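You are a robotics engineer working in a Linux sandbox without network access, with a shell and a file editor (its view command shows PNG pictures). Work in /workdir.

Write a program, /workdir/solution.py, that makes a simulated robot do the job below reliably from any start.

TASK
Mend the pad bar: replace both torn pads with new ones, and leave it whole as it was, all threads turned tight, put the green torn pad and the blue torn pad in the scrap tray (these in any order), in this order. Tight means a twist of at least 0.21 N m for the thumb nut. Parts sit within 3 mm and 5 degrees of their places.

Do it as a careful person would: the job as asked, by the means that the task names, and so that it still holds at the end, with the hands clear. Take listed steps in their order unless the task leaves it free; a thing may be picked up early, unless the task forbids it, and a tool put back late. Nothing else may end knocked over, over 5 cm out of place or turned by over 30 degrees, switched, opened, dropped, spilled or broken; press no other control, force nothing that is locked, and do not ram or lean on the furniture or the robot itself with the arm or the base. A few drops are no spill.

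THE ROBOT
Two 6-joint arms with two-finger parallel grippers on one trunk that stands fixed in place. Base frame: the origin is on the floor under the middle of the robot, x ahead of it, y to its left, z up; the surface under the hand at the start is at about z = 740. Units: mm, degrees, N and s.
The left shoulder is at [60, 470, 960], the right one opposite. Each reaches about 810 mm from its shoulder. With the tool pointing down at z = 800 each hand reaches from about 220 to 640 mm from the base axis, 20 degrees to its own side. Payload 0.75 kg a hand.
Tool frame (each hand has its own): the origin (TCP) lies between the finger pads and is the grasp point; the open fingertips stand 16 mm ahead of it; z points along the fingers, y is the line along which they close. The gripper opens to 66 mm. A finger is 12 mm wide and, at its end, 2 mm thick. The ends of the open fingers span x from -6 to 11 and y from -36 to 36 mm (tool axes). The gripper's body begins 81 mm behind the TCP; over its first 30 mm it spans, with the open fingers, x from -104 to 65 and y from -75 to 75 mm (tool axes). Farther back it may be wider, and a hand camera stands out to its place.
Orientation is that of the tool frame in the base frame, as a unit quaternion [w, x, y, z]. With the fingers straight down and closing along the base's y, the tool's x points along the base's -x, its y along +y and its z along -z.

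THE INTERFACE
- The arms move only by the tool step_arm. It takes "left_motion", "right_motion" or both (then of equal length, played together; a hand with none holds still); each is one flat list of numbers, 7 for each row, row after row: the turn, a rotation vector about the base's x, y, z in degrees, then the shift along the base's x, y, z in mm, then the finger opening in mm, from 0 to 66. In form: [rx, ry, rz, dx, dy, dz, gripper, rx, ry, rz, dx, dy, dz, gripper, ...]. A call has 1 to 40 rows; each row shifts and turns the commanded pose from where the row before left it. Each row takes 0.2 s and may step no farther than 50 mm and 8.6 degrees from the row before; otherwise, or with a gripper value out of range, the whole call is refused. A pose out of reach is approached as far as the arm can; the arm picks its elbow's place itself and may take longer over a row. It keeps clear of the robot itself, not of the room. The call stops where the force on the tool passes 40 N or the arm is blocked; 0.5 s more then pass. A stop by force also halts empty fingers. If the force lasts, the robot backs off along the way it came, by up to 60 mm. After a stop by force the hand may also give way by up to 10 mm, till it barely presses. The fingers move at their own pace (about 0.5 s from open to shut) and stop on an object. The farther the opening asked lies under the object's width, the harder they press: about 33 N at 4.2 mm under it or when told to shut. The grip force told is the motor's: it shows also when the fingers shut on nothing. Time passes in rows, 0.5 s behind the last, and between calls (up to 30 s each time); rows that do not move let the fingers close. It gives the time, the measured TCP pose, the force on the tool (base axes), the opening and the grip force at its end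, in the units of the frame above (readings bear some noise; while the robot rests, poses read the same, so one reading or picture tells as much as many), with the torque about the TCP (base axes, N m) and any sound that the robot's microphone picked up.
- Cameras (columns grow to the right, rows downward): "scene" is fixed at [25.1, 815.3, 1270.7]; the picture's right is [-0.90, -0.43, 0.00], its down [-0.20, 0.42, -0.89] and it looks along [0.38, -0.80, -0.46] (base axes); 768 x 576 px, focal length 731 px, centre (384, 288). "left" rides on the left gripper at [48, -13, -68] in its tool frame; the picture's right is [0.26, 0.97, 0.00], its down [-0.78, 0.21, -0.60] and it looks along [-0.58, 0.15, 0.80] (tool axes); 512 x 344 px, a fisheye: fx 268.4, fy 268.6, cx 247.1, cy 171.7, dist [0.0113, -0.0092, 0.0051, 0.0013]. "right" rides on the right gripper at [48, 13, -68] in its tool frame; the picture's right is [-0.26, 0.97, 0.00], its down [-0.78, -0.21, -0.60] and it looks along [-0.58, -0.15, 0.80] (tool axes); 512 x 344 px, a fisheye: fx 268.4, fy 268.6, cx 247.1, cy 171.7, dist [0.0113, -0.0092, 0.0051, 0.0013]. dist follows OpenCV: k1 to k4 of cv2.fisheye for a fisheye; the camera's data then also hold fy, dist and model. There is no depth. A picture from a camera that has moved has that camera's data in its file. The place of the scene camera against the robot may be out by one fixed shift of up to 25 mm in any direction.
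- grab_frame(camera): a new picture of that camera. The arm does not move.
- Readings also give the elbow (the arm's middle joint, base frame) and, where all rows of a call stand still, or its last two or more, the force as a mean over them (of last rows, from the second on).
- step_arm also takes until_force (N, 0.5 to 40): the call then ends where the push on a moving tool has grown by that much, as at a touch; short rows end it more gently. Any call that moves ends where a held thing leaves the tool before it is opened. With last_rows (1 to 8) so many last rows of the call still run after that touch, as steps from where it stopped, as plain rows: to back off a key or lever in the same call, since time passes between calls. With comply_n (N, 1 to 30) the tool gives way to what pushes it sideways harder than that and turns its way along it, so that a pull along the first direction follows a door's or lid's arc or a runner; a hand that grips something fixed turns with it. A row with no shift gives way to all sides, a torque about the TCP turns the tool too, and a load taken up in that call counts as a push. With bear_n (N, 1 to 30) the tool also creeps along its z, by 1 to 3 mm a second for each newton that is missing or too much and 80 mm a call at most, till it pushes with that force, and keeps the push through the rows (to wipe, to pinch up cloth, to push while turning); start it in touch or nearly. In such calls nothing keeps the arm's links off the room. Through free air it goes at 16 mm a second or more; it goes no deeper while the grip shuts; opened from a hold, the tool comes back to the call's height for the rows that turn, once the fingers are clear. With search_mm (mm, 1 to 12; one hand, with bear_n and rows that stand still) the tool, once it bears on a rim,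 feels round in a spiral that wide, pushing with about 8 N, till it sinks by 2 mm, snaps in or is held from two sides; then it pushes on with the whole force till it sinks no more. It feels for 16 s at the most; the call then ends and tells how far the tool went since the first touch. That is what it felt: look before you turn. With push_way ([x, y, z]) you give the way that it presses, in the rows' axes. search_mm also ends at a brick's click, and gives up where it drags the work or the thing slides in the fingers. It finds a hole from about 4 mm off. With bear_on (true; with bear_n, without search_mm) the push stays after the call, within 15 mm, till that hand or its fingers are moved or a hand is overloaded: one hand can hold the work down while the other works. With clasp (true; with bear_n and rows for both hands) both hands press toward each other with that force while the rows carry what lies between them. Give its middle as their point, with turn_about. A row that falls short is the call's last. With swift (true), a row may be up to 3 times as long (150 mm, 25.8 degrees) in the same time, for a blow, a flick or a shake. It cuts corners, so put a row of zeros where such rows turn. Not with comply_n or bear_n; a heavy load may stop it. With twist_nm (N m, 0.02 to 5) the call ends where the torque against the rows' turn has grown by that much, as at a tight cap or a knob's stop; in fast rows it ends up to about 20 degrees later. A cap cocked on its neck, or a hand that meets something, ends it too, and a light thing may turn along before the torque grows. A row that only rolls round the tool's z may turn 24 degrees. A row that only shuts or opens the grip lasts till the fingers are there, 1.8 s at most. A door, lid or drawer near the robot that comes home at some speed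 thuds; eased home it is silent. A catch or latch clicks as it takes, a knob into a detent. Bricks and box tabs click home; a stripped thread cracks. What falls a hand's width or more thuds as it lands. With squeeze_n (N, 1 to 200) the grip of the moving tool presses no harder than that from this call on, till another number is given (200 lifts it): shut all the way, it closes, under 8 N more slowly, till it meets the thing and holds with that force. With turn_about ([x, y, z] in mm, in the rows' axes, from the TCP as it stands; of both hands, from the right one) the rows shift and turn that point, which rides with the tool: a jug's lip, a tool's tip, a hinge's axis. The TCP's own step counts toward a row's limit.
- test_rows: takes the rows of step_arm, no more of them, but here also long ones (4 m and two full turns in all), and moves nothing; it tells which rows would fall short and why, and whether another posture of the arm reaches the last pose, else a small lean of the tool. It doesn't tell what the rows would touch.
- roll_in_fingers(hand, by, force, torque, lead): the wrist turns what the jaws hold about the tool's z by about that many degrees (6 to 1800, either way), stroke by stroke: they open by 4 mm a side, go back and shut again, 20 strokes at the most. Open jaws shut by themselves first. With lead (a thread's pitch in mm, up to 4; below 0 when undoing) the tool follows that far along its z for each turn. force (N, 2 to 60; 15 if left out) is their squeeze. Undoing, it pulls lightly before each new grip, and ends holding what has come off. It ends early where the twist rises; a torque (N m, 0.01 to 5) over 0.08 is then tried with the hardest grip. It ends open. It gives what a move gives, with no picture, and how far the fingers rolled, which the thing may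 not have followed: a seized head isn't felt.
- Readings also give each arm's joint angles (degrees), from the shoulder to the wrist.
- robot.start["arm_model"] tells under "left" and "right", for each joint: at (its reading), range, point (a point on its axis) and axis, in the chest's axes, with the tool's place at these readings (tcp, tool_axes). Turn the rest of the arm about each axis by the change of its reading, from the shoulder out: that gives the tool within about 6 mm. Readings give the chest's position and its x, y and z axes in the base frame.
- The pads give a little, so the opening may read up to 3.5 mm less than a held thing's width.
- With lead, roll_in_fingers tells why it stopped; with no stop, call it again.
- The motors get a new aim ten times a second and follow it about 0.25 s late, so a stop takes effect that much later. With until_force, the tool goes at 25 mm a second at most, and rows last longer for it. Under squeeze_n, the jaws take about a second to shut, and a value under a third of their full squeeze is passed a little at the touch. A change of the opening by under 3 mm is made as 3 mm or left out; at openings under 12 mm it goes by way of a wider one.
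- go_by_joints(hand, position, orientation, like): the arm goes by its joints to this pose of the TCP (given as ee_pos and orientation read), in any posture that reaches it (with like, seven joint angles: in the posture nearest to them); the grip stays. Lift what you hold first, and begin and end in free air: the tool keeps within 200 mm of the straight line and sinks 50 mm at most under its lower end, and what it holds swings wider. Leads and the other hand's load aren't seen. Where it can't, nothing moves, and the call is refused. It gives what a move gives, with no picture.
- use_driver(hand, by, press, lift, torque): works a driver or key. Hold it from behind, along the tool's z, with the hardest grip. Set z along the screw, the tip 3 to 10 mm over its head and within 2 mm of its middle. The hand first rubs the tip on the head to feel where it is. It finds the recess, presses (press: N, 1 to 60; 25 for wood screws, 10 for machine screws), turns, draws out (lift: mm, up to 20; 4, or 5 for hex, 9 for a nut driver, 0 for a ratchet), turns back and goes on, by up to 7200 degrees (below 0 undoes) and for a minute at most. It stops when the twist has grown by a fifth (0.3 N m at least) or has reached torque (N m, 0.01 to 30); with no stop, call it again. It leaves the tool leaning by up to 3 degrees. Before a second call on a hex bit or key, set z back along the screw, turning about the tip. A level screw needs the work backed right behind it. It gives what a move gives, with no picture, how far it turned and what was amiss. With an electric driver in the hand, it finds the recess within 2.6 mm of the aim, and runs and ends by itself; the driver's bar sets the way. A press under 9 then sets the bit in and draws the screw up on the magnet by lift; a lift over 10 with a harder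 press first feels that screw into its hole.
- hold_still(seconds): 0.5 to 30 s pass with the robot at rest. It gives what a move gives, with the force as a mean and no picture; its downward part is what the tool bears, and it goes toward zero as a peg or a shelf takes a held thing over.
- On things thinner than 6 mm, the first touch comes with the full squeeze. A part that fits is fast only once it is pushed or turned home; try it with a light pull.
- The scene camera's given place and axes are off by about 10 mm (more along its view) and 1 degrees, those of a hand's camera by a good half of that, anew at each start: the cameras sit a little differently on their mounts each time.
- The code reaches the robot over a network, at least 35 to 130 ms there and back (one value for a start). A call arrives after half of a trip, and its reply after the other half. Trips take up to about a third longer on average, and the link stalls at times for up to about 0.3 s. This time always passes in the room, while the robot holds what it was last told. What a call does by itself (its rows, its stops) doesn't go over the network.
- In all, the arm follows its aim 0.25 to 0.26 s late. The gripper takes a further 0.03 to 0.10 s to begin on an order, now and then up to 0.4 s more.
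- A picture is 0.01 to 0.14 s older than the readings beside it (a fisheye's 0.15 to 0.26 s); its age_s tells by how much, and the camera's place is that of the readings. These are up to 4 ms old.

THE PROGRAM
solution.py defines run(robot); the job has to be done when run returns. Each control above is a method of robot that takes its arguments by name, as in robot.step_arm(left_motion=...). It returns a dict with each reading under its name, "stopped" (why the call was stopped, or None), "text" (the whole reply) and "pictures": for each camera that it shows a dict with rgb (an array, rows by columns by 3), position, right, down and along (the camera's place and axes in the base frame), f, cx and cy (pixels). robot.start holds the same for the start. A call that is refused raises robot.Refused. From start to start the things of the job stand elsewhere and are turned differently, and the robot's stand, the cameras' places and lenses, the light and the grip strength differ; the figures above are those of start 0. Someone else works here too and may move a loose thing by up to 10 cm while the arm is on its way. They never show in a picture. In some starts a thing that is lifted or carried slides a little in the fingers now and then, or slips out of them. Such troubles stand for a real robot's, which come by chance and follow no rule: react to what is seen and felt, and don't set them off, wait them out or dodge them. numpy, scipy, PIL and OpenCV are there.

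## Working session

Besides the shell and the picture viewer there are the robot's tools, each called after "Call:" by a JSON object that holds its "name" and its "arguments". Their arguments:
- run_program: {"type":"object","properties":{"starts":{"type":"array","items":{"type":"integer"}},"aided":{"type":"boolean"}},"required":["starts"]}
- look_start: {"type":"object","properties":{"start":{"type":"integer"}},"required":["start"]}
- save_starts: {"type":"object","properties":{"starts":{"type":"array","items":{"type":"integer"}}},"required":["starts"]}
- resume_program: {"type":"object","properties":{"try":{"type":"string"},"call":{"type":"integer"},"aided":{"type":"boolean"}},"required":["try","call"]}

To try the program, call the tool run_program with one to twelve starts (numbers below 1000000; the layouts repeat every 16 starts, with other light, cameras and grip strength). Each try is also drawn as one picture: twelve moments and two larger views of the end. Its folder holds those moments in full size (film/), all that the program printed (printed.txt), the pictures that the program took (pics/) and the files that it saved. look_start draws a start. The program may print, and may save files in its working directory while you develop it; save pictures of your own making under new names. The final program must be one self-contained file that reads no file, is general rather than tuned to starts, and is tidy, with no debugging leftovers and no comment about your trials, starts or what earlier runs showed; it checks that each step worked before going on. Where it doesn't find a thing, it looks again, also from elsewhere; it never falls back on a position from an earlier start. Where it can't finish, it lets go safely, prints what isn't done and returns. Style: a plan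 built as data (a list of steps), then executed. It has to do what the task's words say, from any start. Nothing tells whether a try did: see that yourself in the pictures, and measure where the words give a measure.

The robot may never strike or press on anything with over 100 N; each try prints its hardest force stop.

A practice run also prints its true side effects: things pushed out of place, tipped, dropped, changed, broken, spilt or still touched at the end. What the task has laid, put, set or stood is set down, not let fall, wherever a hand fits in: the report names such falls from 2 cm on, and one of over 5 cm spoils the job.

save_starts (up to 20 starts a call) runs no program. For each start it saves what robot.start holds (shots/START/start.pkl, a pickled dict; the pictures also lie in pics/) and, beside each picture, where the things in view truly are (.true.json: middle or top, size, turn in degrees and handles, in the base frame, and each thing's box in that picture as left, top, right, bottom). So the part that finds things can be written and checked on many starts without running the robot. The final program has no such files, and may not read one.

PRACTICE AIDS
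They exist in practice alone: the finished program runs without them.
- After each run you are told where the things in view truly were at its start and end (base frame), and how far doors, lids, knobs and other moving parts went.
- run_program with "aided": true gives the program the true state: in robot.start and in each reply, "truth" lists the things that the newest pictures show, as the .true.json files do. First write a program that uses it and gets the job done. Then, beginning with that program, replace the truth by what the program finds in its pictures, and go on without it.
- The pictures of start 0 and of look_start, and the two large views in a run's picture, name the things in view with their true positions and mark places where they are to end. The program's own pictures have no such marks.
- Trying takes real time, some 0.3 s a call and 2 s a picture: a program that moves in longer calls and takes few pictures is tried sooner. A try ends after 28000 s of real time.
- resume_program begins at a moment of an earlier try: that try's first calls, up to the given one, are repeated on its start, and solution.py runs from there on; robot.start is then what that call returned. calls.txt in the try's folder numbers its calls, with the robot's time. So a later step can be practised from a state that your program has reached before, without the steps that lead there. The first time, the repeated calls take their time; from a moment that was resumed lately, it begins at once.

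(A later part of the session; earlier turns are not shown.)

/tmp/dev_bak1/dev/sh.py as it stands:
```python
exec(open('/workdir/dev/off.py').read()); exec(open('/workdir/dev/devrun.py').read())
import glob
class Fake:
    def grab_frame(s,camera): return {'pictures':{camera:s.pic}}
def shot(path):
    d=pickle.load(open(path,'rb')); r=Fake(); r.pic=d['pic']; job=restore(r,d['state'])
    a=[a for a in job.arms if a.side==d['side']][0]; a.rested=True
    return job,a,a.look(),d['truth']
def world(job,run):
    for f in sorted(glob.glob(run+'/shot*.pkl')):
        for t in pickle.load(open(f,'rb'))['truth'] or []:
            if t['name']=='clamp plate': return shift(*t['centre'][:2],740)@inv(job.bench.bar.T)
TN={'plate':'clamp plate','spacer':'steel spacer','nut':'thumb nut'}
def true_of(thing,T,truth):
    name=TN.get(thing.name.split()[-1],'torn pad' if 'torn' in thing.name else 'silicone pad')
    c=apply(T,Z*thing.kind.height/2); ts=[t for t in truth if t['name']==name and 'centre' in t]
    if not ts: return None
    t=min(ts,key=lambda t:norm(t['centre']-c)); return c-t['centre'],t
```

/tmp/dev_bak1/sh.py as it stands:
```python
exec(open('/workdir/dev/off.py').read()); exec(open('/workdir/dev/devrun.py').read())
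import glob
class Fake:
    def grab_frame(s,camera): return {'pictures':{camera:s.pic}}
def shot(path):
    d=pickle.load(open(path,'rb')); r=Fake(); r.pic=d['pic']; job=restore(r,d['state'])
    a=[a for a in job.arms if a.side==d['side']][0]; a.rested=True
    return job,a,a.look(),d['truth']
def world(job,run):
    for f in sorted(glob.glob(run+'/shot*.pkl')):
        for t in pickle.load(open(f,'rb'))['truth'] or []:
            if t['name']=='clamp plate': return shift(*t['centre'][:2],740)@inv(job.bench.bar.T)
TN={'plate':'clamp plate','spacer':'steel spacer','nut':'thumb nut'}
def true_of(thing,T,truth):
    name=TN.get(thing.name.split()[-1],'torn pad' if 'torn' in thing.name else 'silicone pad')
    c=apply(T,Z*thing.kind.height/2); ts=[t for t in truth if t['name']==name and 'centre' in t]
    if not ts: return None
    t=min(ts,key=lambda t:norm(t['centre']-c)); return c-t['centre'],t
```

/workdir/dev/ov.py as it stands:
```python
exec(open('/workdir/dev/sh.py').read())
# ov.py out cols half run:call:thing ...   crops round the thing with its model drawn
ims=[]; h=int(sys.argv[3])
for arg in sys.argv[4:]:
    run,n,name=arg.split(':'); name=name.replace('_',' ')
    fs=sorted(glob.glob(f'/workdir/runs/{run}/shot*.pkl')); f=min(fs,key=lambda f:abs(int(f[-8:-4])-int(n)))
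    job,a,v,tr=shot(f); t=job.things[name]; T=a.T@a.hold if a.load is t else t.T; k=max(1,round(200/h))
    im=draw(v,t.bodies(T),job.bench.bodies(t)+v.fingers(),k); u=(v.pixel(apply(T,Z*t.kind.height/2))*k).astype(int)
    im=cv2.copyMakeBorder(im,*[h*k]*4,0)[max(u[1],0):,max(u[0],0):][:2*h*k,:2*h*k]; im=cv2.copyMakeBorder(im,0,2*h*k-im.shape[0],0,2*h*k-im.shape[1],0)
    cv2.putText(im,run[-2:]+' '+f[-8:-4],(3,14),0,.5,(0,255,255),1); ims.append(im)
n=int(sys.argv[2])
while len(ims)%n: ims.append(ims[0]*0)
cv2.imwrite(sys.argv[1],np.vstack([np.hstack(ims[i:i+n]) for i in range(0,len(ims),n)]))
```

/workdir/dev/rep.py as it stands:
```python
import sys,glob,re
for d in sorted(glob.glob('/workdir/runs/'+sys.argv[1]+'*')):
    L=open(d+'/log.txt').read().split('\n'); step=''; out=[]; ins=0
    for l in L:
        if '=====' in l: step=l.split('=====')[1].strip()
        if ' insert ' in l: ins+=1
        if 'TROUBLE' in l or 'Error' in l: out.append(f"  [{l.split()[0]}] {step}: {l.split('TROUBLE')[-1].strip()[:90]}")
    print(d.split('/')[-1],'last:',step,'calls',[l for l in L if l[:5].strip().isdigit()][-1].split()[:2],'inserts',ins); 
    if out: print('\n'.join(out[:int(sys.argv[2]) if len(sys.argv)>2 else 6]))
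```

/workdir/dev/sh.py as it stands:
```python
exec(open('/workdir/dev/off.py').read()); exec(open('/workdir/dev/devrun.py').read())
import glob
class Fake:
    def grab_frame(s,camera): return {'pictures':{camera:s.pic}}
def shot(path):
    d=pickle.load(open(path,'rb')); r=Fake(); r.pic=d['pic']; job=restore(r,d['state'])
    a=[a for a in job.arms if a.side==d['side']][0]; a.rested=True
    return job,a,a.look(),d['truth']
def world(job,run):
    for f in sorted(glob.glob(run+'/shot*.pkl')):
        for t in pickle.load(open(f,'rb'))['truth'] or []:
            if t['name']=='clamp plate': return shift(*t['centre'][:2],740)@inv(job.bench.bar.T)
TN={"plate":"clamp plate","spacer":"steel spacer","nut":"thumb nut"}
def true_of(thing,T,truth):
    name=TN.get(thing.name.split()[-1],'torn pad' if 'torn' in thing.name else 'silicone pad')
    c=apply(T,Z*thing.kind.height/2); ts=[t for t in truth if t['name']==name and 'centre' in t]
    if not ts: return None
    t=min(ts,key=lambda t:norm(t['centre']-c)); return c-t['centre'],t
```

Call:
{"name": "run_program", "arguments": {"starts": [65,66,67,68,69,70,71,72,73,75,76,79], "aided": true}}

```text
start 65: the program ran to its end; ended at 1580 s after 1150 calls; force stops 0; side effects: none; picture: runs/044_start65/film.png
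truly, at the start (base frame, mm): silicone pad middle [594.0, 130.0, 763.0], turned 72.0 degrees; silicone pad middle [485.0, 232.0, 783.0], turned -90.0 degrees; silicone pad middle [485.0, 168.0, 783.0], turned -90.0 degrees; silicone pad middle [407.0, 136.0, 763.0], turned 85.0 degrees; clamp plate middle [485.0, 200.0, 776.0], turned -90.0 degrees; steel spacer middle [485.0, 342.0, 792.0], turned -90.0 degrees; steel spacer middle [485.0, 58.0, 792.0], turned -90.0 degrees; thumb nut middle [485.0, 342.0, 813.0], turned -90.0 degrees; thumb nut middle [485.0, 58.0, 813.0], turned -90.0 degrees; torn pad middle [485.0, 296.0, 783.0], turned -90.0 degrees; torn pad middle [485.0, 104.0, 783.0], turned -90.0 degrees; scrap tray top [422.0, -204.0, 744.0], turned -149.0 degrees; scrap tray middle [422.0, -204.0, 755.0], turned -149.0 degrees; pad bar leaflet middle [771.0, 298.0, 873.0], turned -93.0 degrees
truly, at the end (base frame, mm): silicone pad middle [485.0, 296.0, 783.0], turned 0.0 degrees; silicone pad middle [485.0, 232.0, 783.0], turned -90.0 degrees; silicone pad middle [485.0, 168.0, 783.0], turned -90.0 degrees; silicone pad middle [485.0, 104.0, 783.0], turned 0.0 degrees; clamp plate middle [485.0, 199.0, 776.0], turned -90.0 degrees; steel spacer middle [485.0, 342.0, 792.0], turned -150.0 degrees; steel spacer middle [485.0, 57.0, 792.0], turned -95.0 degrees; thumb nut middle [485.0, 342.0, 813.0], turned -69.0 degrees; thumb nut middle [485.0, 58.0, 813.0], turned 134.0 degrees; torn pad middle [464.0, -191.0, 767.0], turned -149.0 degrees; torn pad middle [418.0, -218.0, 767.0], turned -149.0 degrees; scrap tray top [422.0, -204.0, 744.0], turned -149.0 degrees; scrap tray middle [422.0, -204.0, 755.0], turned -149.0 degrees
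fit new green pad: the new green pad does not sit right
steps 22 real 1916 s cpu 89 MB 856

start 66: the program ran to its end; ended at 780 s after 462 calls; force stops 0; side effects: pb pad blue is still touched; picture: runs/044_start66/film.png
truly, at the start (base frame, mm): silicone pad middle [377.0, 39.0, 763.0], turned -57.0 degrees; silicone pad middle [485.0, 82.0, 783.0], turned -90.0 degrees; silicone pad middle [485.0, 18.0, 783.0], turned -90.0 degrees; silicone pad middle [315.0, -82.0, 763.0], turned -107.0 degrees; clamp plate middle [485.0, 50.0, 776.0], turned -90.0 degrees; steel spacer middle [485.0, 192.0, 792.0], turned -90.0 degrees; steel spacer middle [485.0, -92.0, 792.0], turned -90.0 degrees; thumb nut middle [485.0, 192.0, 813.0], turned -90.0 degrees; thumb nut middle [485.0, -92.0, 813.0], turned -90.0 degrees; torn pad middle [485.0, 146.0, 783.0], turned -90.0 degrees; torn pad middle [485.0, -46.0, 783.0], turned -90.0 degrees; scrap tray top [452.0, -359.0, 744.0], turned -96.0 degrees; scrap tray middle [452.0, -359.0, 755.0], turned -96.0 degrees; pad bar leaflet middle [678.0, 56.0, 873.0], turned -80.0 degrees
truly, at the end (base frame, mm): silicone pad middle [377.0, 39.0, 763.0], turned -57.0 degrees; silicone pad middle [485.0, 82.0, 783.0], turned -90.0 degrees; silicone pad middle [485.0, 18.0, 783.0], turned -90.0 degrees; silicone pad middle [483.0, -48.0, 785.0], turned 0.0 degrees; clamp plate middle [545.0, 459.0, 744.0], turned -75.0 degrees; steel spacer middle [380.0, 194.0, 752.0], turned -91.0 degrees; steel spacer middle [534.0, -201.0, 752.0], turned -89.0 degrees; thumb nut middle [494.0, 306.0, 749.0], turned 41.0 degrees; thumb nut middle [459.0, -190.0, 749.0], turned 42.0 degrees; torn pad middle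 [404.0, 286.0, 763.0], turned -89.0 degrees; torn pad middle [367.0, -184.0, 763.0], turned -61.0 degrees; scrap tray top [452.0, -359.0, 744.0], turned -96.0 degrees; pad bar leaflet middle [678.0, 56.0, 873.0], turned -80.0 degrees; scrap tray middle [452.0, -359.0, 755.0], turned -96.0 degrees
fit new blue pad: the new blue pad is not in the fingers as it should be
fit new blue pad: the new blue pad is not in the fingers as it should be
fit new blue pad: the new blue pad is not in the fingers as it should be
fit new blue pad: the new blue pad is not in the fingers as it should be
fit new blue pad: the new blue pad is not in the fingers as it should be
FAILED 8 ('fit', 'new blue pad') 462
steps 8 real 1041 s cpu 50 MB 894

start 67: the program ran to its end; ended at 1862 s after 1230 calls; force stops 0; side effects: none; picture: runs/044_start67/film.png
truly, at the start (base frame, mm): silicone pad middle [418.0, -76.0, 763.0], turned -32.0 degrees; silicone pad middle [485.0, 232.0, 783.0], turned -90.0 degrees; silicone pad middle [485.0, 168.0, 783.0], turned -90.0 degrees; silicone pad middle [440.0, -233.0, 763.0], turned 130.0 degrees; clamp plate middle [485.0, 200.0, 776.0], turned -90.0 degrees; steel spacer middle [485.0, 342.0, 792.0], turned -90.0 degrees; steel spacer middle [485.0, 58.0, 792.0], turned -90.0 degrees; thumb nut middle [485.0, 342.0, 813.0], turned -90.0 degrees; thumb nut middle [485.0, 58.0, 813.0], turned -90.0 degrees; torn pad middle [485.0, 296.0, 783.0], turned -90.0 degrees; torn pad middle [485.0, 104.0, 783.0], turned -90.0 degrees; scrap tray top [560.0, -125.0, 744.0], turned -90.0 degrees; scrap tray middle [560.0, -125.0, 755.0], turned -90.0 degrees; pad bar leaflet middle [690.0, 265.0, 873.0], turned -88.0 degrees
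truly, at the end (base frame, mm): silicone pad middle [484.0, 296.0, 783.0], turned 90.0 degrees; silicone pad middle [485.0, 232.0, 783.0], turned -90.0 degrees; silicone pad middle [485.0, 168.0, 783.0], turned -90.0 degrees; silicone pad middle [484.0, 104.0, 783.0], turned 90.0 degrees; clamp plate middle [485.0, 201.0, 776.0], turned -90.0 degrees; steel spacer middle [485.0, 58.0, 792.0], turned 88.0 degrees; thumb nut middle [485.0, 342.0, 813.0], turned -107.0 degrees; thumb nut middle [485.0, 58.0, 813.0], turned -62.0 degrees; torn pad middle [560.0, -170.0, 767.0], turned -105.0 degrees; torn pad middle [548.0, -91.0, 767.0], turned -134.0 degrees; scrap tray top [560.0, -125.0, 744.0], turned -90.0 degrees; pad bar leaflet middle [690.0, 265.0, 873.0], turned -88.0 degrees
fit new green pad: the new green pad does not sit right
steps 22 real 2282 s cpu 86 MB 870

start 68: the program ran to its end; ended at 1442 s after 1055 calls; force stops 0; side effects: none; picture: runs/044_start68/film.png
truly, at the start (base frame, mm): silicone pad middle [329.0, -63.0, 763.0], turned 80.0 degrees; silicone pad middle [435.0, 82.0, 783.0], turned -90.0 degrees; silicone pad middle [435.0, 18.0, 783.0], turned -90.0 degrees; silicone pad middle [555.0, -112.0, 763.0], turned -47.0 degrees; clamp plate middle [435.0, 50.0, 776.0], turned -90.0 degrees; steel spacer middle [435.0, 192.0, 792.0], turned -90.0 degrees; steel spacer middle [435.0, -92.0, 792.0], turned -90.0 degrees; thumb nut middle [435.0, 192.0, 813.0], turned -90.0 degrees; thumb nut middle [435.0, -92.0, 813.0], turned -90.0 degrees; torn pad middle [435.0, 146.0, 783.0], turned -90.0 degrees; torn pad middle [435.0, -46.0, 783.0], turned -90.0 degrees; scrap tray top [418.0, -342.0, 744.0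], turned 105.0 degrees; scrap tray middle [418.0, -342.0, 755.0], turned 105.0 degrees; pad bar leaflet middle [650.0, 185.0, 873.0], turned -73.0 degrees
truly, at the end (base frame, mm): silicone pad middle [435.0, 146.0, 783.0], turned 0.0 degrees; silicone pad middle [435.0, 82.0, 783.0], turned -90.0 degrees; silicone pad middle [435.0, 18.0, 783.0], turned -90.0 degrees; silicone pad middle [434.0, -47.0, 783.0], turned 0.0 degrees; clamp plate middle [435.0, 50.0, 776.0], turned -90.0 degrees; steel spacer middle [435.0, 191.0, 792.0], turned -92.0 degrees; steel spacer middle [434.0, -92.0, 792.0], turned 170.0 degrees; thumb nut middle [435.0, 192.0, 813.0], turned -55.0 degrees; thumb nut middle [435.0, -92.0, 813.0], turned 159.0 degrees; torn pad middle [418.0, -297.0, 767.0], turned 0.0 degrees; torn pad middle [436.0, -371.0, 767.0], turned -60.0 degrees; scrap tray top [418.0, -342.0, 744.0], turned 105.0 degrees; scrap tray middle [418.0, -342.0, 755.0], turned 105.0 degrees
fit new blue pad: the new blue pad is not in the fingers as it should be
steps 22 real 1908 s cpu 78 MB 886

start 69: the program ran to its end; ended at 1446 s after 1063 calls; force stops 0; side effects: none; picture: runs/044_start69/film.png
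truly, at the start (base frame, mm): silicone pad middle [339.0, 184.0, 763.0], turned -72.0 degrees; silicone pad middle [435.0, 132.0, 783.0], turned -90.0 degrees; silicone pad middle [435.0, 68.0, 783.0], turned -90.0 degrees; silicone pad middle [310.0, -348.0, 763.0], turned -50.0 degrees; clamp plate middle [435.0, 100.0, 776.0], turned -90.0 degrees; steel spacer middle [435.0, 242.0, 792.0], turned -90.0 degrees; steel spacer middle [435.0, -42.0, 792.0], turned -90.0 degrees; thumb nut middle [435.0, 242.0, 813.0], turned -90.0 degrees; thumb nut middle [435.0, -42.0, 813.0], turned -90.0 degrees; torn pad middle [435.0, 196.0, 783.0], turned -90.0 degrees; torn pad middle [435.0, 4.0, 783.0], turned -90.0 degrees; scrap tray top [510.0, -225.0, 744.0], turned -90.0 degrees; scrap tray middle [510.0, -225.0, 755.0], turned -90.0 degrees; pad bar leaflet middle [606.0, 173.0, 873.0], turned -92.0 degrees
truly, at the end (base frame, mm): silicone pad middle [434.0, 196.0, 783.0], turned -90.0 degrees; silicone pad middle [435.0, 132.0, 783.0], turned -90.0 degrees; silicone pad middle [435.0, 68.0, 783.0], turned -90.0 degrees; silicone pad middle [435.0, 4.0, 783.0], turned 180.0 degrees; clamp plate middle [435.0, 101.0, 776.0], turned -90.0 degrees; steel spacer middle [435.0, 242.0, 792.0], turned -91.0 degrees; steel spacer middle [434.0, -42.0, 792.0], turned -52.0 degrees; thumb nut middle [435.0, 242.0, 813.0], turned -162.0 degrees; thumb nut middle [435.0, -42.0, 813.0], turned 44.0 degrees; torn pad middle [499.0, -269.0, 767.0], turned -105.0 degrees; torn pad middle [488.0, -190.0, 767.0], turned -90.0 degrees; scrap tray middle [510.0, -225.0, 755.0], turned -90.0 degrees; pad bar leaflet middle [606.0, 173.0, 873.0], turned -92.0 degrees
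fit new green pad: the new green pad does not sit right
steps 22 real 1837 s cpu 79 MB 899

start 70: the program ran to its end; ended at 1795 s after 1276 calls; force stops 0; side effects: none; picture: runs/044_start70/film.png
truly, at the start (base frame, mm): silicone pad middle [230.0, -100.0, 763.0], turned 135.0 degrees; silicone pad middle [335.0, 182.0, 783.0], turned -90.0 degrees; silicone pad middle [335.0, 118.0, 783.0], turned -90.0 degrees; silicone pad middle [439.0, 152.0, 763.0], turned -63.0 degrees; clamp plate middle [335.0, 150.0, 776.0], turned -90.0 degrees; steel spacer middle [335.0, 292.0, 792.0], turned -90.0 degrees; steel spacer middle [335.0, 8.0, 792.0], turned -90.0 degrees; thumb nut middle [335.0, 292.0, 813.0], turned -90.0 degrees; thumb nut middle [335.0, 8.0, 813.0], turned -90.0 degrees; torn pad middle [335.0, 246.0, 783.0], turned -90.0 degrees; torn pad middle [335.0, 54.0, 783.0], turned -90.0 degrees; scrap tray top [326.0, -260.0, 744.0], turned -157.0 degrees; scrap tray middle [326.0, -260.0, 755.0], turned -157.0 degrees; pad bar leaflet middle [597.0, 158.0, 873.0], turned -88.0 degrees
truly, at the end (base frame, mm): silicone pad middle [336.0, 246.0, 783.0], turned -90.0 degrees; silicone pad middle [335.0, 182.0, 783.0], turned -90.0 degrees; silicone pad middle [335.0, 118.0, 783.0], turned -90.0 degrees; silicone pad middle [335.0, 54.0, 783.0], turned -1.0 degrees; clamp plate middle [334.0, 150.0, 776.0], turned -90.0 degrees; steel spacer middle [335.0, 291.0, 792.0], turned -91.0 degrees; steel spacer middle [334.0, 8.0, 792.0], turned -148.0 degrees; thumb nut middle [335.0, 292.0, 813.0], turned -15.0 degrees; thumb nut middle [335.0, 8.0, 813.0], turned 159.0 degrees; torn pad middle [364.0, -230.0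, 767.0], turned -52.0 degrees; torn pad middle [315.0, -264.0, 767.0], turned -52.0 degrees; scrap tray top [326.0, -260.0, 744.0], turned -157.0 degrees; scrap tray middle [326.0, -260.0, 755.0], turned -157.0 degrees; pad bar leaflet middle [597.0, 158.0, 873.0], turned -88.0 degrees
fit new blue pad: the new blue pad does not sit right
fit plate: the left arm has no free way
fit plate: the left arm stopped: the held thing left the tool
fit plate: the left arm stopped: the held thing left the tool
fit right spacer: the right spacer does not go in
steps 22 real 2210 s cpu 107 MB 850

start 71: the program ran to its end; ended at 1484 s after 1039 calls; force stops 0; side effects: none; picture: runs/044_start71/film.png
truly, at the start (base frame, mm): silicone pad middle [329.0, -267.0, 763.0], turned 145.0 degrees; silicone pad middle [385.0, 182.0, 783.0], turned -90.0 degrees; silicone pad middle [385.0, 118.0, 783.0], turned -90.0 degrees; silicone pad middle [303.0, 79.0, 763.0], turned -158.0 degrees; clamp plate middle [385.0, 150.0, 776.0], turned -90.0 degrees; steel spacer middle [385.0, 292.0, 792.0], turned -90.0 degrees; steel spacer middle [385.0, 8.0, 792.0], turned -90.0 degrees; thumb nut middle [385.0, 292.0, 813.0], turned -90.0 degrees; thumb nut middle [385.0, 8.0, 813.0], turned -90.0 degrees; torn pad middle [385.0, 246.0, 783.0], turned -90.0 degrees; torn pad middle [385.0, 54.0, 783.0], turned -90.0 degrees; scrap tray top [460.0, -175.0, 744.0], turned -90.0 degrees; scrap tray middle [460.0, -175.0, 755.0], turned -90.0 degrees; pad bar leaflet middle [595.0, 259.0, 873.0], turned -87.0 degrees
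truly, at the end (base frame, mm): silicone pad middle [385.0, 246.0, 783.0], turned 90.0 degrees; silicone pad middle [385.0, 182.0, 783.0], turned -90.0 degrees; silicone pad middle [385.0, 118.0, 783.0], turned -90.0 degrees; silicone pad middle [385.0, 54.0, 783.0], turned 90.0 degrees; clamp plate middle [385.0, 149.0, 776.0], turned -90.0 degrees; steel spacer middle [385.0, 291.0, 792.0], turned -92.0 degrees; steel spacer middle [384.0, 8.0, 792.0], turned -105.0 degrees; thumb nut middle [385.0, 292.0, 813.0], turned 81.0 degrees; thumb nut middle [385.0, 8.0, 813.0], turned 39.0 degrees; torn pad middle [450.0, -221.0, 767.0], turned 75.0 degrees; torn pad middle [449.0, -155.0, 767.0], turned 60.0 degrees; scrap tray top [460.0, -175.0, 744.0], turned -90.0 degrees; scrap tray middle [460.0, -175.0, 755.0], turned -90.0 degrees; pad bar leaflet middle [595.0, 259.0, 873.0], turned -87.0 degrees
remove torn blue pad: the left arm has no free way
steps 22 real 1832 s cpu 88 MB 837

start 72: the program ran to its end; ended at 2000 s after 1357 calls; force stops 0; side effects: none; picture: runs/044_start72/film.png
truly, at the start (base frame, mm): silicone pad middle [401.0, 183.0, 763.0], turned 43.0 degrees; silicone pad middle [535.0, 232.0, 783.0], turned -90.0 degrees; silicone pad middle [535.0, 168.0, 783.0], turned -90.0 degrees; silicone pad middle [476.0, -139.0, 763.0], turned 162.0 degrees; clamp plate middle [535.0, 200.0, 776.0], turned -90.0 degrees; steel spacer middle [535.0, 342.0, 792.0], turned -90.0 degrees; steel spacer middle [535.0, 58.0, 792.0], turned -90.0 degrees; thumb nut middle [535.0, 342.0, 813.0], turned -90.0 degrees; thumb nut middle [535.0, 58.0, 813.0], turned -90.0 degrees; torn pad middle [535.0, 296.0, 783.0],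 turned -90.0 degrees; torn pad middle [535.0, 104.0, 783.0], turned -90.0 degrees; scrap tray top [610.0, -125.0, 744.0], turned -90.0 degrees; scrap tray middle [610.0, -125.0, 755.0], turned -90.0 degrees
truly, at the end (base frame, mm): silicone pad middle [535.0, 296.0, 783.0], turned -1.0 degrees; silicone pad middle [535.0, 232.0, 783.0], turned -90.0 degrees; silicone pad middle [535.0, 168.0, 783.0], turned -90.0 degrees; silicone pad middle [535.0, 104.0, 783.0], turned 90.0 degrees; clamp plate middle [535.0, 201.0, 776.0], turned -90.0 degrees; steel spacer middle [535.0, 342.0, 792.0], turned -120.0 degrees; steel spacer middle [535.0, 57.0, 792.0], turned -91.0 degrees; thumb nut middle [521.0, 454.0, 749.0], turned 60.0 degrees; thumb nut middle [578.0, -12.0, 749.0], turned -50.0 degrees; torn pad middle [425.0, 356.0, 763.0], turned -90.0 degrees; torn pad middle [356.0, 271.0, 763.0], turned -165.0 degrees; scrap tray top [610.0, -125.0, 744.0], turned -90.0 degrees; pad bar leaflet middle [725.0, 254.0, 873.0], turned -85.0 degrees; scrap tray middle [610.0, -125.0, 755.0], turned -90.0 degrees
unscrew right nut: the fingers did not close on the right nut
unscrew right nut: the right nut is not in the bar
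fit plate: the plate does not go in
fit plate: the plate does not go in
fit plate: the plate does not go in
fit plate: the plate does not go in
fit right nut: no hand can move the right nut
fit right nut: no hand can move the right nut
fit right nut: no hand can move the right nut
fit right nut: no hand can move the right nut
fit right nut: no hand can move the right nut
FAILED 13 ('fit', 'right nut') 1357
steps 13 real 2355 s cpu 126 MB 856

start 73: the program ran to its end; ended at 1400 s after 976 calls; force stops 0; side effects: none; picture: runs/044_start73/film.png
truly, at the start (base frame, mm): silicone pad middle [284.0, -153.0, 763.0], turned -48.0 degrees; silicone pad middle [385.0, 82.0, 783.0], turned -90.0 degrees; silicone pad middle [385.0, 18.0, 783.0], turned -90.0 degrees; silicone pad middle [512.0, -85.0, 763.0], turned -109.0 degrees; clamp plate middle [385.0, 50.0, 776.0], turned -90.0 degrees; steel spacer middle [385.0, 192.0, 792.0], turned -90.0 degrees; steel spacer middle [385.0, -92.0, 792.0], turned -90.0 degrees; thumb nut middle [385.0, 192.0, 813.0], turned -90.0 degrees; thumb nut middle [385.0, -92.0, 813.0], turned -90.0 degrees; torn pad middle [385.0, 146.0, 783.0], turned -90.0 degrees; torn pad middle [385.0, -46.0, 783.0], turned -90.0 degrees; scrap tray top [460.0, -275.0, 744.0], turned -90.0 degrees; pad bar leaflet middle [663.0, 50.0, 873.0], turned -91.0 degrees; scrap tray middle [460.0, -275.0, 755.0], turned -90.0 degrees
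truly, at the end (base frame, mm): silicone pad middle [385.0, 146.0, 783.0], turned -90.0 degrees; silicone pad middle [385.0, 82.0, 783.0], turned -90.0 degrees; silicone pad middle [385.0, 18.0, 783.0], turned -90.0 degrees; silicone pad middle [384.0, -47.0, 783.0], turned 0.0 degrees; clamp plate middle [385.0, 50.0, 776.0], turned -90.0 degrees; steel spacer middle [385.0, 192.0, 792.0], turned -121.0 degrees; steel spacer middle [384.0, -92.0, 792.0], turned -142.0 degrees; thumb nut middle [385.0, 192.0, 813.0], turned -64.0 degrees; thumb nut middle [385.0, -92.0, 813.0], turned 125.0 degrees; torn pad middle [451.0, -232.0, 767.0], turned -105.0 degrees; torn pad middle [470.0, -307.0, 767.0], turned -74.0 degrees; scrap tray top [461.0, -275.0, 744.0], turned -90.0 degrees; scrap tray middle [461.0, -275.0, 755.0], turned -90.0 degrees
fit new blue pad: the new blue pad is not in the fingers as it should be
steps 22 real 1824 s cpu 70 MB 881

start 75: the program ran to its end; ended at 860 s after 529 calls; force stops 0; side effects: pb plate is still touched; picture: runs/044_start75/film.png
truly, at the start (base frame, mm): silicone pad middle [297.0, -62.0, 763.0], turned 155.0 degrees; silicone pad middle [385.0, 132.0, 783.0], turned -90.0 degrees; silicone pad middle [385.0, 68.0, 783.0], turned -90.0 degrees; silicone pad middle [256.0, -304.0, 763.0], turned -79.0 degrees; clamp plate middle [385.0, 100.0, 776.0], turned -90.0 degrees; steel spacer middle [385.0, 242.0, 792.0], turned -90.0 degrees; steel spacer middle [385.0, -42.0, 792.0], turned -90.0 degrees; thumb nut middle [385.0, 242.0, 813.0], turned -90.0 degrees; thumb nut middle [385.0, -42.0, 813.0], turned -90.0 degrees; torn pad middle [385.0, 196.0, 783.0], turned -90.0 degrees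; torn pad middle [385.0, 4.0, 783.0], turned -90.0 degrees; scrap tray top [460.0, -225.0, 744.0], turned -90.0 degrees; pad bar leaflet middle [541.0, 173.0, 873.0], turned -90.0 degrees; scrap tray middle [460.0, -225.0, 755.0], turned -90.0 degrees
truly, at the end (base frame, mm): silicone pad middle [384.0, 196.0, 783.0], turned 90.0 degrees; silicone pad middle [385.0, 132.0, 783.0], turned -90.0 degrees; silicone pad middle [385.0, 68.0, 783.0], turned -90.0 degrees; silicone pad middle [384.0, 4.0, 783.0], turned 180.0 degrees; clamp plate middle [550.0, 573.0, 772.0], turned -16.0 degrees; steel spacer middle [562.0, 481.0, 752.0], turned -31.0 degrees; steel spacer middle [486.0, -370.0, 752.0], turned -90.0 degrees; thumb nut middle [486.0, 486.0, 749.0], turned 38.0 degrees; thumb nut middle [329.0, -184.0, 749.0], turned 83.0 degrees; torn pad middle [373.0, 358.0, 763.0], turned -90.0 degrees; torn pad middle [576.0, -376.0, 763.0], turned -90.0 degrees; scrap tray top [460.0, -225.0, 744.0], turned -90.0 degrees; scrap tray middle [460.0, -225.0, 755.0], turned -90.0 degrees; pad bar leaflet middle [541.0, 173.0, 873.0], turned -90.0 degrees
remove plate: the left arm has no free way
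remove plate: the left arm has no free way
fit new blue pad: the new blue pad does not sit right
fit plate: the left arm has no free way
fit plate: the left arm has no free way
fit plate: the left arm has no free way
fit plate: the left arm has no free way
fit plate: the left arm has no free way
FAILED 10 ('fit', 'plate') 529
steps 10 real 1165 s cpu 74 MB 896

start 76: the program ran to its end; ended at 1254 s after 906 calls; force stops 0; side effects: none; picture: runs/044_start76/film.png
truly, at the start (base frame, mm): silicone pad middle [255.0, 72.0, 763.0], turned -86.0 degrees; silicone pad middle [385.0, 232.0, 783.0], turned -90.0 degrees; silicone pad middle [385.0, 168.0, 783.0], turned -90.0 degrees; silicone pad middle [354.0, -103.0, 763.0], turned -65.0 degrees; clamp plate middle [385.0, 200.0, 776.0], turned -90.0 degrees; steel spacer middle [385.0, 342.0, 792.0], turned -90.0 degrees; steel spacer middle [385.0, 58.0, 792.0], turned -90.0 degrees; thumb nut middle [385.0, 342.0, 813.0], turned -90.0 degrees; thumb nut middle [385.0, 58.0, 813.0], turned -90.0 degrees; torn pad middle [385.0, 296.0, 783.0], turned -90.0 degrees; torn pad middle [385.0, 104.0, 783.0], turned -90.0 degrees; scrap tray top [460.0, -125.0, 744.0], turned -90.0 degrees; scrap tray middle [460.0, -125.0, 755.0], turned -90.0 degrees; pad bar leaflet middle [654.0, 307.0, 873.0], turned -74.0 degrees
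truly, at the end (base frame, mm): silicone pad middle [384.0, 296.0, 783.0], turned 180.0 degrees; silicone pad middle [385.0, 232.0, 783.0], turned -90.0 degrees; silicone pad middle [385.0, 168.0, 783.0], turned -90.0 degrees; silicone pad middle [384.0, 104.0, 783.0], turned -90.0 degrees; clamp plate middle [385.0, 201.0, 776.0], turned -90.0 degrees; steel spacer middle [385.0, 342.0, 792.0], turned -93.0 degrees; steel spacer middle [385.0, 58.0, 792.0], turned -121.0 degrees; thumb nut middle [385.0, 342.0, 813.0], turned 69.0 degrees; thumb nut middle [385.0, 58.0, 813.0], turned -57.0 degrees; torn pad middle [449.0, -168.0, 767.0], turned -105.0 degrees; torn pad middle [461.0, -91.0, 767.0], turned 121.0 degrees; scrap tray top [460.0, -125.0, 744.0], turned -90.0 degrees; scrap tray middle [460.0, -125.0, 755.0], turned -90.0 degrees; pad bar leaflet middle [654.0, 307.0, 873.0], turned -74.0 degrees
steps 22 real 1706 s cpu 71 MB 901

start 79: the program ran to its end; ended at 799 s after 493 calls; force stops 0; side effects: pb plate is still touched; picture: runs/044_start79/film.png
truly, at the start (base frame, mm): silicone pad middle [253.0, -99.0, 763.0], turned -2.0 degrees; silicone pad middle [385.0, 132.0, 783.0], turned -90.0 degrees; silicone pad middle [385.0, 68.0, 783.0], turned -90.0 degrees; silicone pad middle [298.0, 130.0, 763.0], turned -94.0 degrees; clamp plate middle [385.0, 100.0, 776.0], turned -90.0 degrees; steel spacer middle [385.0, 242.0, 792.0], turned -90.0 degrees; steel spacer middle [385.0, -42.0, 792.0], turned -90.0 degrees; thumb nut middle [385.0, 242.0, 813.0], turned -90.0 degrees; thumb nut middle [385.0, -42.0, 813.0], turned -90.0 degrees; torn pad middle [385.0, 196.0, 783.0], turned -90.0 degrees; torn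 pad middle [385.0, 4.0, 783.0], turned -90.0 degrees; scrap tray top [460.0, -225.0, 744.0], turned -90.0 degrees; pad bar leaflet middle [602.0, 115.0, 873.0], turned -81.0 degrees; scrap tray middle [460.0, -225.0, 755.0], turned -90.0 degrees
truly, at the end (base frame, mm): silicone pad middle [386.0, 196.0, 783.0], turned -90.0 degrees; silicone pad middle [385.0, 132.0, 783.0], turned -90.0 degrees; silicone pad middle [385.0, 68.0, 783.0], turned -90.0 degrees; silicone pad middle [384.0, 4.0, 783.0], turned 180.0 degrees; clamp plate middle [504.0, 508.0, 768.0], turned -45.0 degrees; steel spacer middle [417.0, 333.0, 752.0], turned -105.0 degrees; steel spacer middle [470.0, -378.0, 752.0], turned -90.0 degrees; thumb nut middle [329.0, -188.0, 749.0], turned 68.0 degrees; torn pad middle [551.0, 614.0, 763.0], turned -75.0 degrees; torn pad middle [561.0, -383.0, 763.0], turned -90.0 degrees; scrap tray middle [460.0, -225.0, 755.0], turned -90.0 degrees; pad bar leaflet middle [602.0, 115.0, 873.0], turned -81.0 degrees
fit plate: the left arm has no free way
fit plate: the left arm has no free way
fit plate: the left arm has no free way
fit plate: the left arm has no free way
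fit plate: the left arm has no free way
FAILED 10 ('fit', 'plate') 493
steps 10 real 1123 s cpu 65 MB 894
```

```bash
cd /workdir; python3 dev/rep.py 044 12; awk '/===== 8 /,0' runs/044_start66/log.txt | cut -c1-170 | head -60
```

```text
044_start65 last: 21 withdraw calls ['1148', '1575'] inserts 40
  [424] 9 fit new green pad: the new green pad does not sit right
044_start66 last: 8 fit new blue pad calls ['462', '780'] inserts 0
  [334] 8 fit new blue pad: the new blue pad is not in the fingers as it should be
  [364] 8 fit new blue pad: the new blue pad is not in the fingers as it should be
  [397] 8 fit new blue pad: the new blue pad is not in the fingers as it should be
  [429] 8 fit new blue pad: the new blue pad is not in the fingers as it should be
  [462] 8 fit new blue pad: the new blue pad is not in the fingers as it should be
044_start67 last: 21 withdraw calls ['1228', '1856'] inserts 13
  [541] 9 fit new green pad: the new green pad does not sit right
044_start68 last: 21 withdraw calls ['1053', '1438'] inserts 18
  [334] 8 fit new blue pad: the new blue pad is not in the fingers as it should be
044_start69 last: 21 withdraw calls ['1061', '1441'] inserts 26
  [437] 9 fit new green pad: the new green pad does not sit right
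044_start70 last: 21 withdraw calls ['1274', '1791'] inserts 38
  [355] 8 fit new blue pad: the new blue pad does not sit right
  [458] 10 fit plate: the left arm has no free way
  [477] 10 fit plate: the left arm stopped: the held thing left the tool
  [497] 10 fit plate: the left arm stopped: the held thing left the tool
  [709] 12 fit right spacer: the right spacer does not go in
044_start71 last: 21 withdraw calls ['1037', '1479'] inserts 17
  [293] 7 remove torn blue pad: the left arm has no free way
044_start72 last: 13 fit right nut calls ['1357', '2000'] inserts 88
  [338] 3 unscrew right nut: the fingers did not close on the right nut
  [344] 3 unscrew right nut: the right nut is not in the bar
  [698] 10 fit plate: the plate does not go in
  [846] 10 fit plate: the plate does not go in
  [993] 10 fit plate: the plate does not go in
  [1132] 10 fit plate: the plate does not go in
  [1345] 13 fit right nut: no hand can move the right nut
  [1348] 13 fit right nut: no hand can move the right nut
  [1351] 13 fit right nut: no hand can move the right nut
  [1354] 13 fit right nut: no hand can move the right nut
  [1357] 13 fit right nut: no hand can move the right nut
044_start73 last: 21 withdraw calls ['974', '1396'] inserts 10
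  [333] 8 fit new blue pad: the new blue pad is not in the fingers as it should be
044_start75 last: 10 fit plate calls ['529', '860'] inserts 7
  [254] 5 remove plate: the left arm has no free way
  [255] 5 remove plate: the left arm has no free way
  [335] 8 fit new blue pad: the new blue pad does not sit right
  [436] 10 fit plate: the left arm has no free way
  [460] 10 fit plate: the left arm has no free way
  [483] 10 fit plate: the left arm has no free way
  [505] 10 fit plate: the left arm has no free way
  [529] 10 fit plate: the left arm has no free way
044_start76 last: 21 withdraw calls ['904', '1248'] inserts 11
044_start79 last: 10 fit plate calls ['493', '799'] inserts 2
  [403] 10 fit plate: the left arm has no free way
  [425] 10 fit plate: the left arm has no free way
  [447] 10 fit plate: the left arm has no free way
  [470] 10 fit plate: the left arm has no free way
  [493] 10 fit plate: the left arm has no free way
 315   538 ===== 8 fit new blue pad
 318   546     localise right 0.69
 318   546     find new blue pad 0.67 141 0.99 [ 1.31 -0.61 -1.49 -0.25 -0.01 -1.27]
 321   552 take new blue pad right [ 0.14  0.19  0.53 -0.32 -0.01  0.1 ]
 326   556     refit new blue pad 0.00 132 0.84 [ 0.66 -0.83 -3.08  0.94  1.13  0.43]
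 326   556 hold new blue pad [-0.3  -0.51  3.15 -0.56  1.38 -0.35]
 326   556     localise right None
 329   563     refit new blue pad 0.00 74 0.48 [ 0.15 -0.06 -0.42 -3.74  0.37  0.03]
 329   563 hold new blue pad [ 0.6  -0.13  0.31 -0.17  3.75 -0.04]
 329   563     localise right 0.24
 334   570     refit new blue pad 0.00 47 0.33 [ 0.33  0.28 -0.37 -1.09  0.02 -0.47]
 334   570     refit new blue pad 0.00 44 0.32 [ 0.33  0.5  -0.56 -1.51  0.51 -0.54]
 334   570 UNSEEN new blue pad
 334   570 TROUBLE the new blue pad is not in the fingers as it should be
 338   581     refit new blue pad 0.00 122 0.77 [-0.36 -0.06  0.55 -1.97 -1.87 -0.6 ]
 338   581 hold new blue pad [-0.13 -0.35 -0.54  1.32 -2.42  0.35]
 338   581     localise right None
 338   581     vacant new blue pad 0.00
 340   585 down new blue pad [ 1.18 -0.13 -0.17  0.02 -0.23 -0.03] [-12.9  -3.6   4. ]
 345   590     localise right None
 345   590     find new blue pad 0.67 135 0.95 [-0.61  0.02 -0.51 -0.15  0.01 -1.31]
 348   593     localise right None
 348   593     find new blue pad 0.67 139 0.97 [-1.24  0.46 -0.1  -0.03 -0.24 -1.34]
 352   601 take new blue pad right [-0.79  0.07  0.16  0.07  0.23  0.36]
 357   605     refit new blue pad 0.00 129 0.80 [-1.64 -0.41 -1.05 -0.1   1.42  0.13]
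 357   605 hold new blue pad [ 1.71 -1.03  0.81  0.56  1.3  -0.2 ]
 357   605     localise right None
 360   614     refit new blue pad 0.00 81 0.52 [ 0.62 -1.22 -1.89 -4.9   1.23  1.03]
 360   614 hold new blue pad [ 2.11 -0.56  1.55 -1.15  4.96 -0.82]
 360   614     localise right 0.45
 364   619     refit new blue pad 0.00 42 0.28 [ 0.23 -0.07 -0.18 -1.67  0.27 -0.24]
 364   619     refit new blue pad 0.00 42 0.28 [ 0.17 -0.89 -0.41 -5.03  1.15 -0.13]
 364   619 UNSEEN new blue pad
 364   619 TROUBLE the new blue pad is not in the fingers as it should be
 368   630     refit new blue pad 0.00 130 0.81 [-0.28 -0.05  0.5  -1.88 -2.24 -0.71]
 368   630 hold new blue pad [-0.22 -0.28 -0.46  1.12 -2.74  0.53]
 368   630     localise right None
 368   630     vacant new blue pad 0.00
 370   634 down new blue pad [ 0.99 -0.29 -0.81 -0.02 -0.06 -0.26] [-13.5  -3.4   2.6]
 375   639     localise right None
 375   639     find new blue pad 0.67 142 0.98 [-1.33  0.06 -0.53 -0.14  0.03 -1.63]
 378   642     localise right None
 378   642     find new blue pad 0.67 138 0.96 [ 1.37  0.15 -0.82 -0.   -0.15 -1.69]
 382   649 take new blue pad right [ 0.2  -0.07  0.22 -0.12 -0.25  0.11]
 387   654     refit new blue pad 0.00 128 0.79 [ 0.45 -1.24 -1.2  -0.21  1.38 -0.2 ]
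 387   654 hold new blue pad [-0.51 -1.1   1.28  0.7   1.22  0.1 ]
 387   654     localise right None
 390   662     refit new blue pad 0.00 83 0.53 [ 0.89  1.02 -2.04 -5.09  1.09  0.45]
 390   662 hold new blue pad [-0.04 -0.75  2.06 -0.91  5.14 -0.25]
 390   662     localise right 0.63
 397   673     refit new blue pad 0.00 42 0.37 [ 0.11  0.13 -0.36 -1.74  0.66 -0.6 ]
 397   673     refit new blue pad 0.00 42 0.38 [ 0.05 -0.28 -0.79 -5.6   2.03 -0.54]
 397   673 UNSEEN new blue pad
 397   673 TROUBLE the new blue pad is not in the fingers as it should be
 401   684     refit new blue pad 0.00 129 0.80 [-0.3  -0.03  0.65 -2.42 -2.73 -0.62]
 401   684 hold new blue pad [-0.32 -0.32 -0.61  1.43 -3.39  0.35]
 401   684     localise right None
 401   684     vacant new blue pad 0.00
 403   689 down new blue pad [ 0.64  0.59 -0.52  0.11 -0.26  0.17] [-9.4 -2.1  4.1]
 408   694     localise right None
```

```bash
cd /workdir; python3 dev/ov.py /tmp/a.png 3 130 044_start66:329:new_blue_pad 044_start66:334:new_blue_pad 044_start66:364:new_blue_pad 044_start68:334:new_blue_pad 044_start73:333:new_blue_pad 044_start66:397:new_blue_pad
```

```text
(no output)
```

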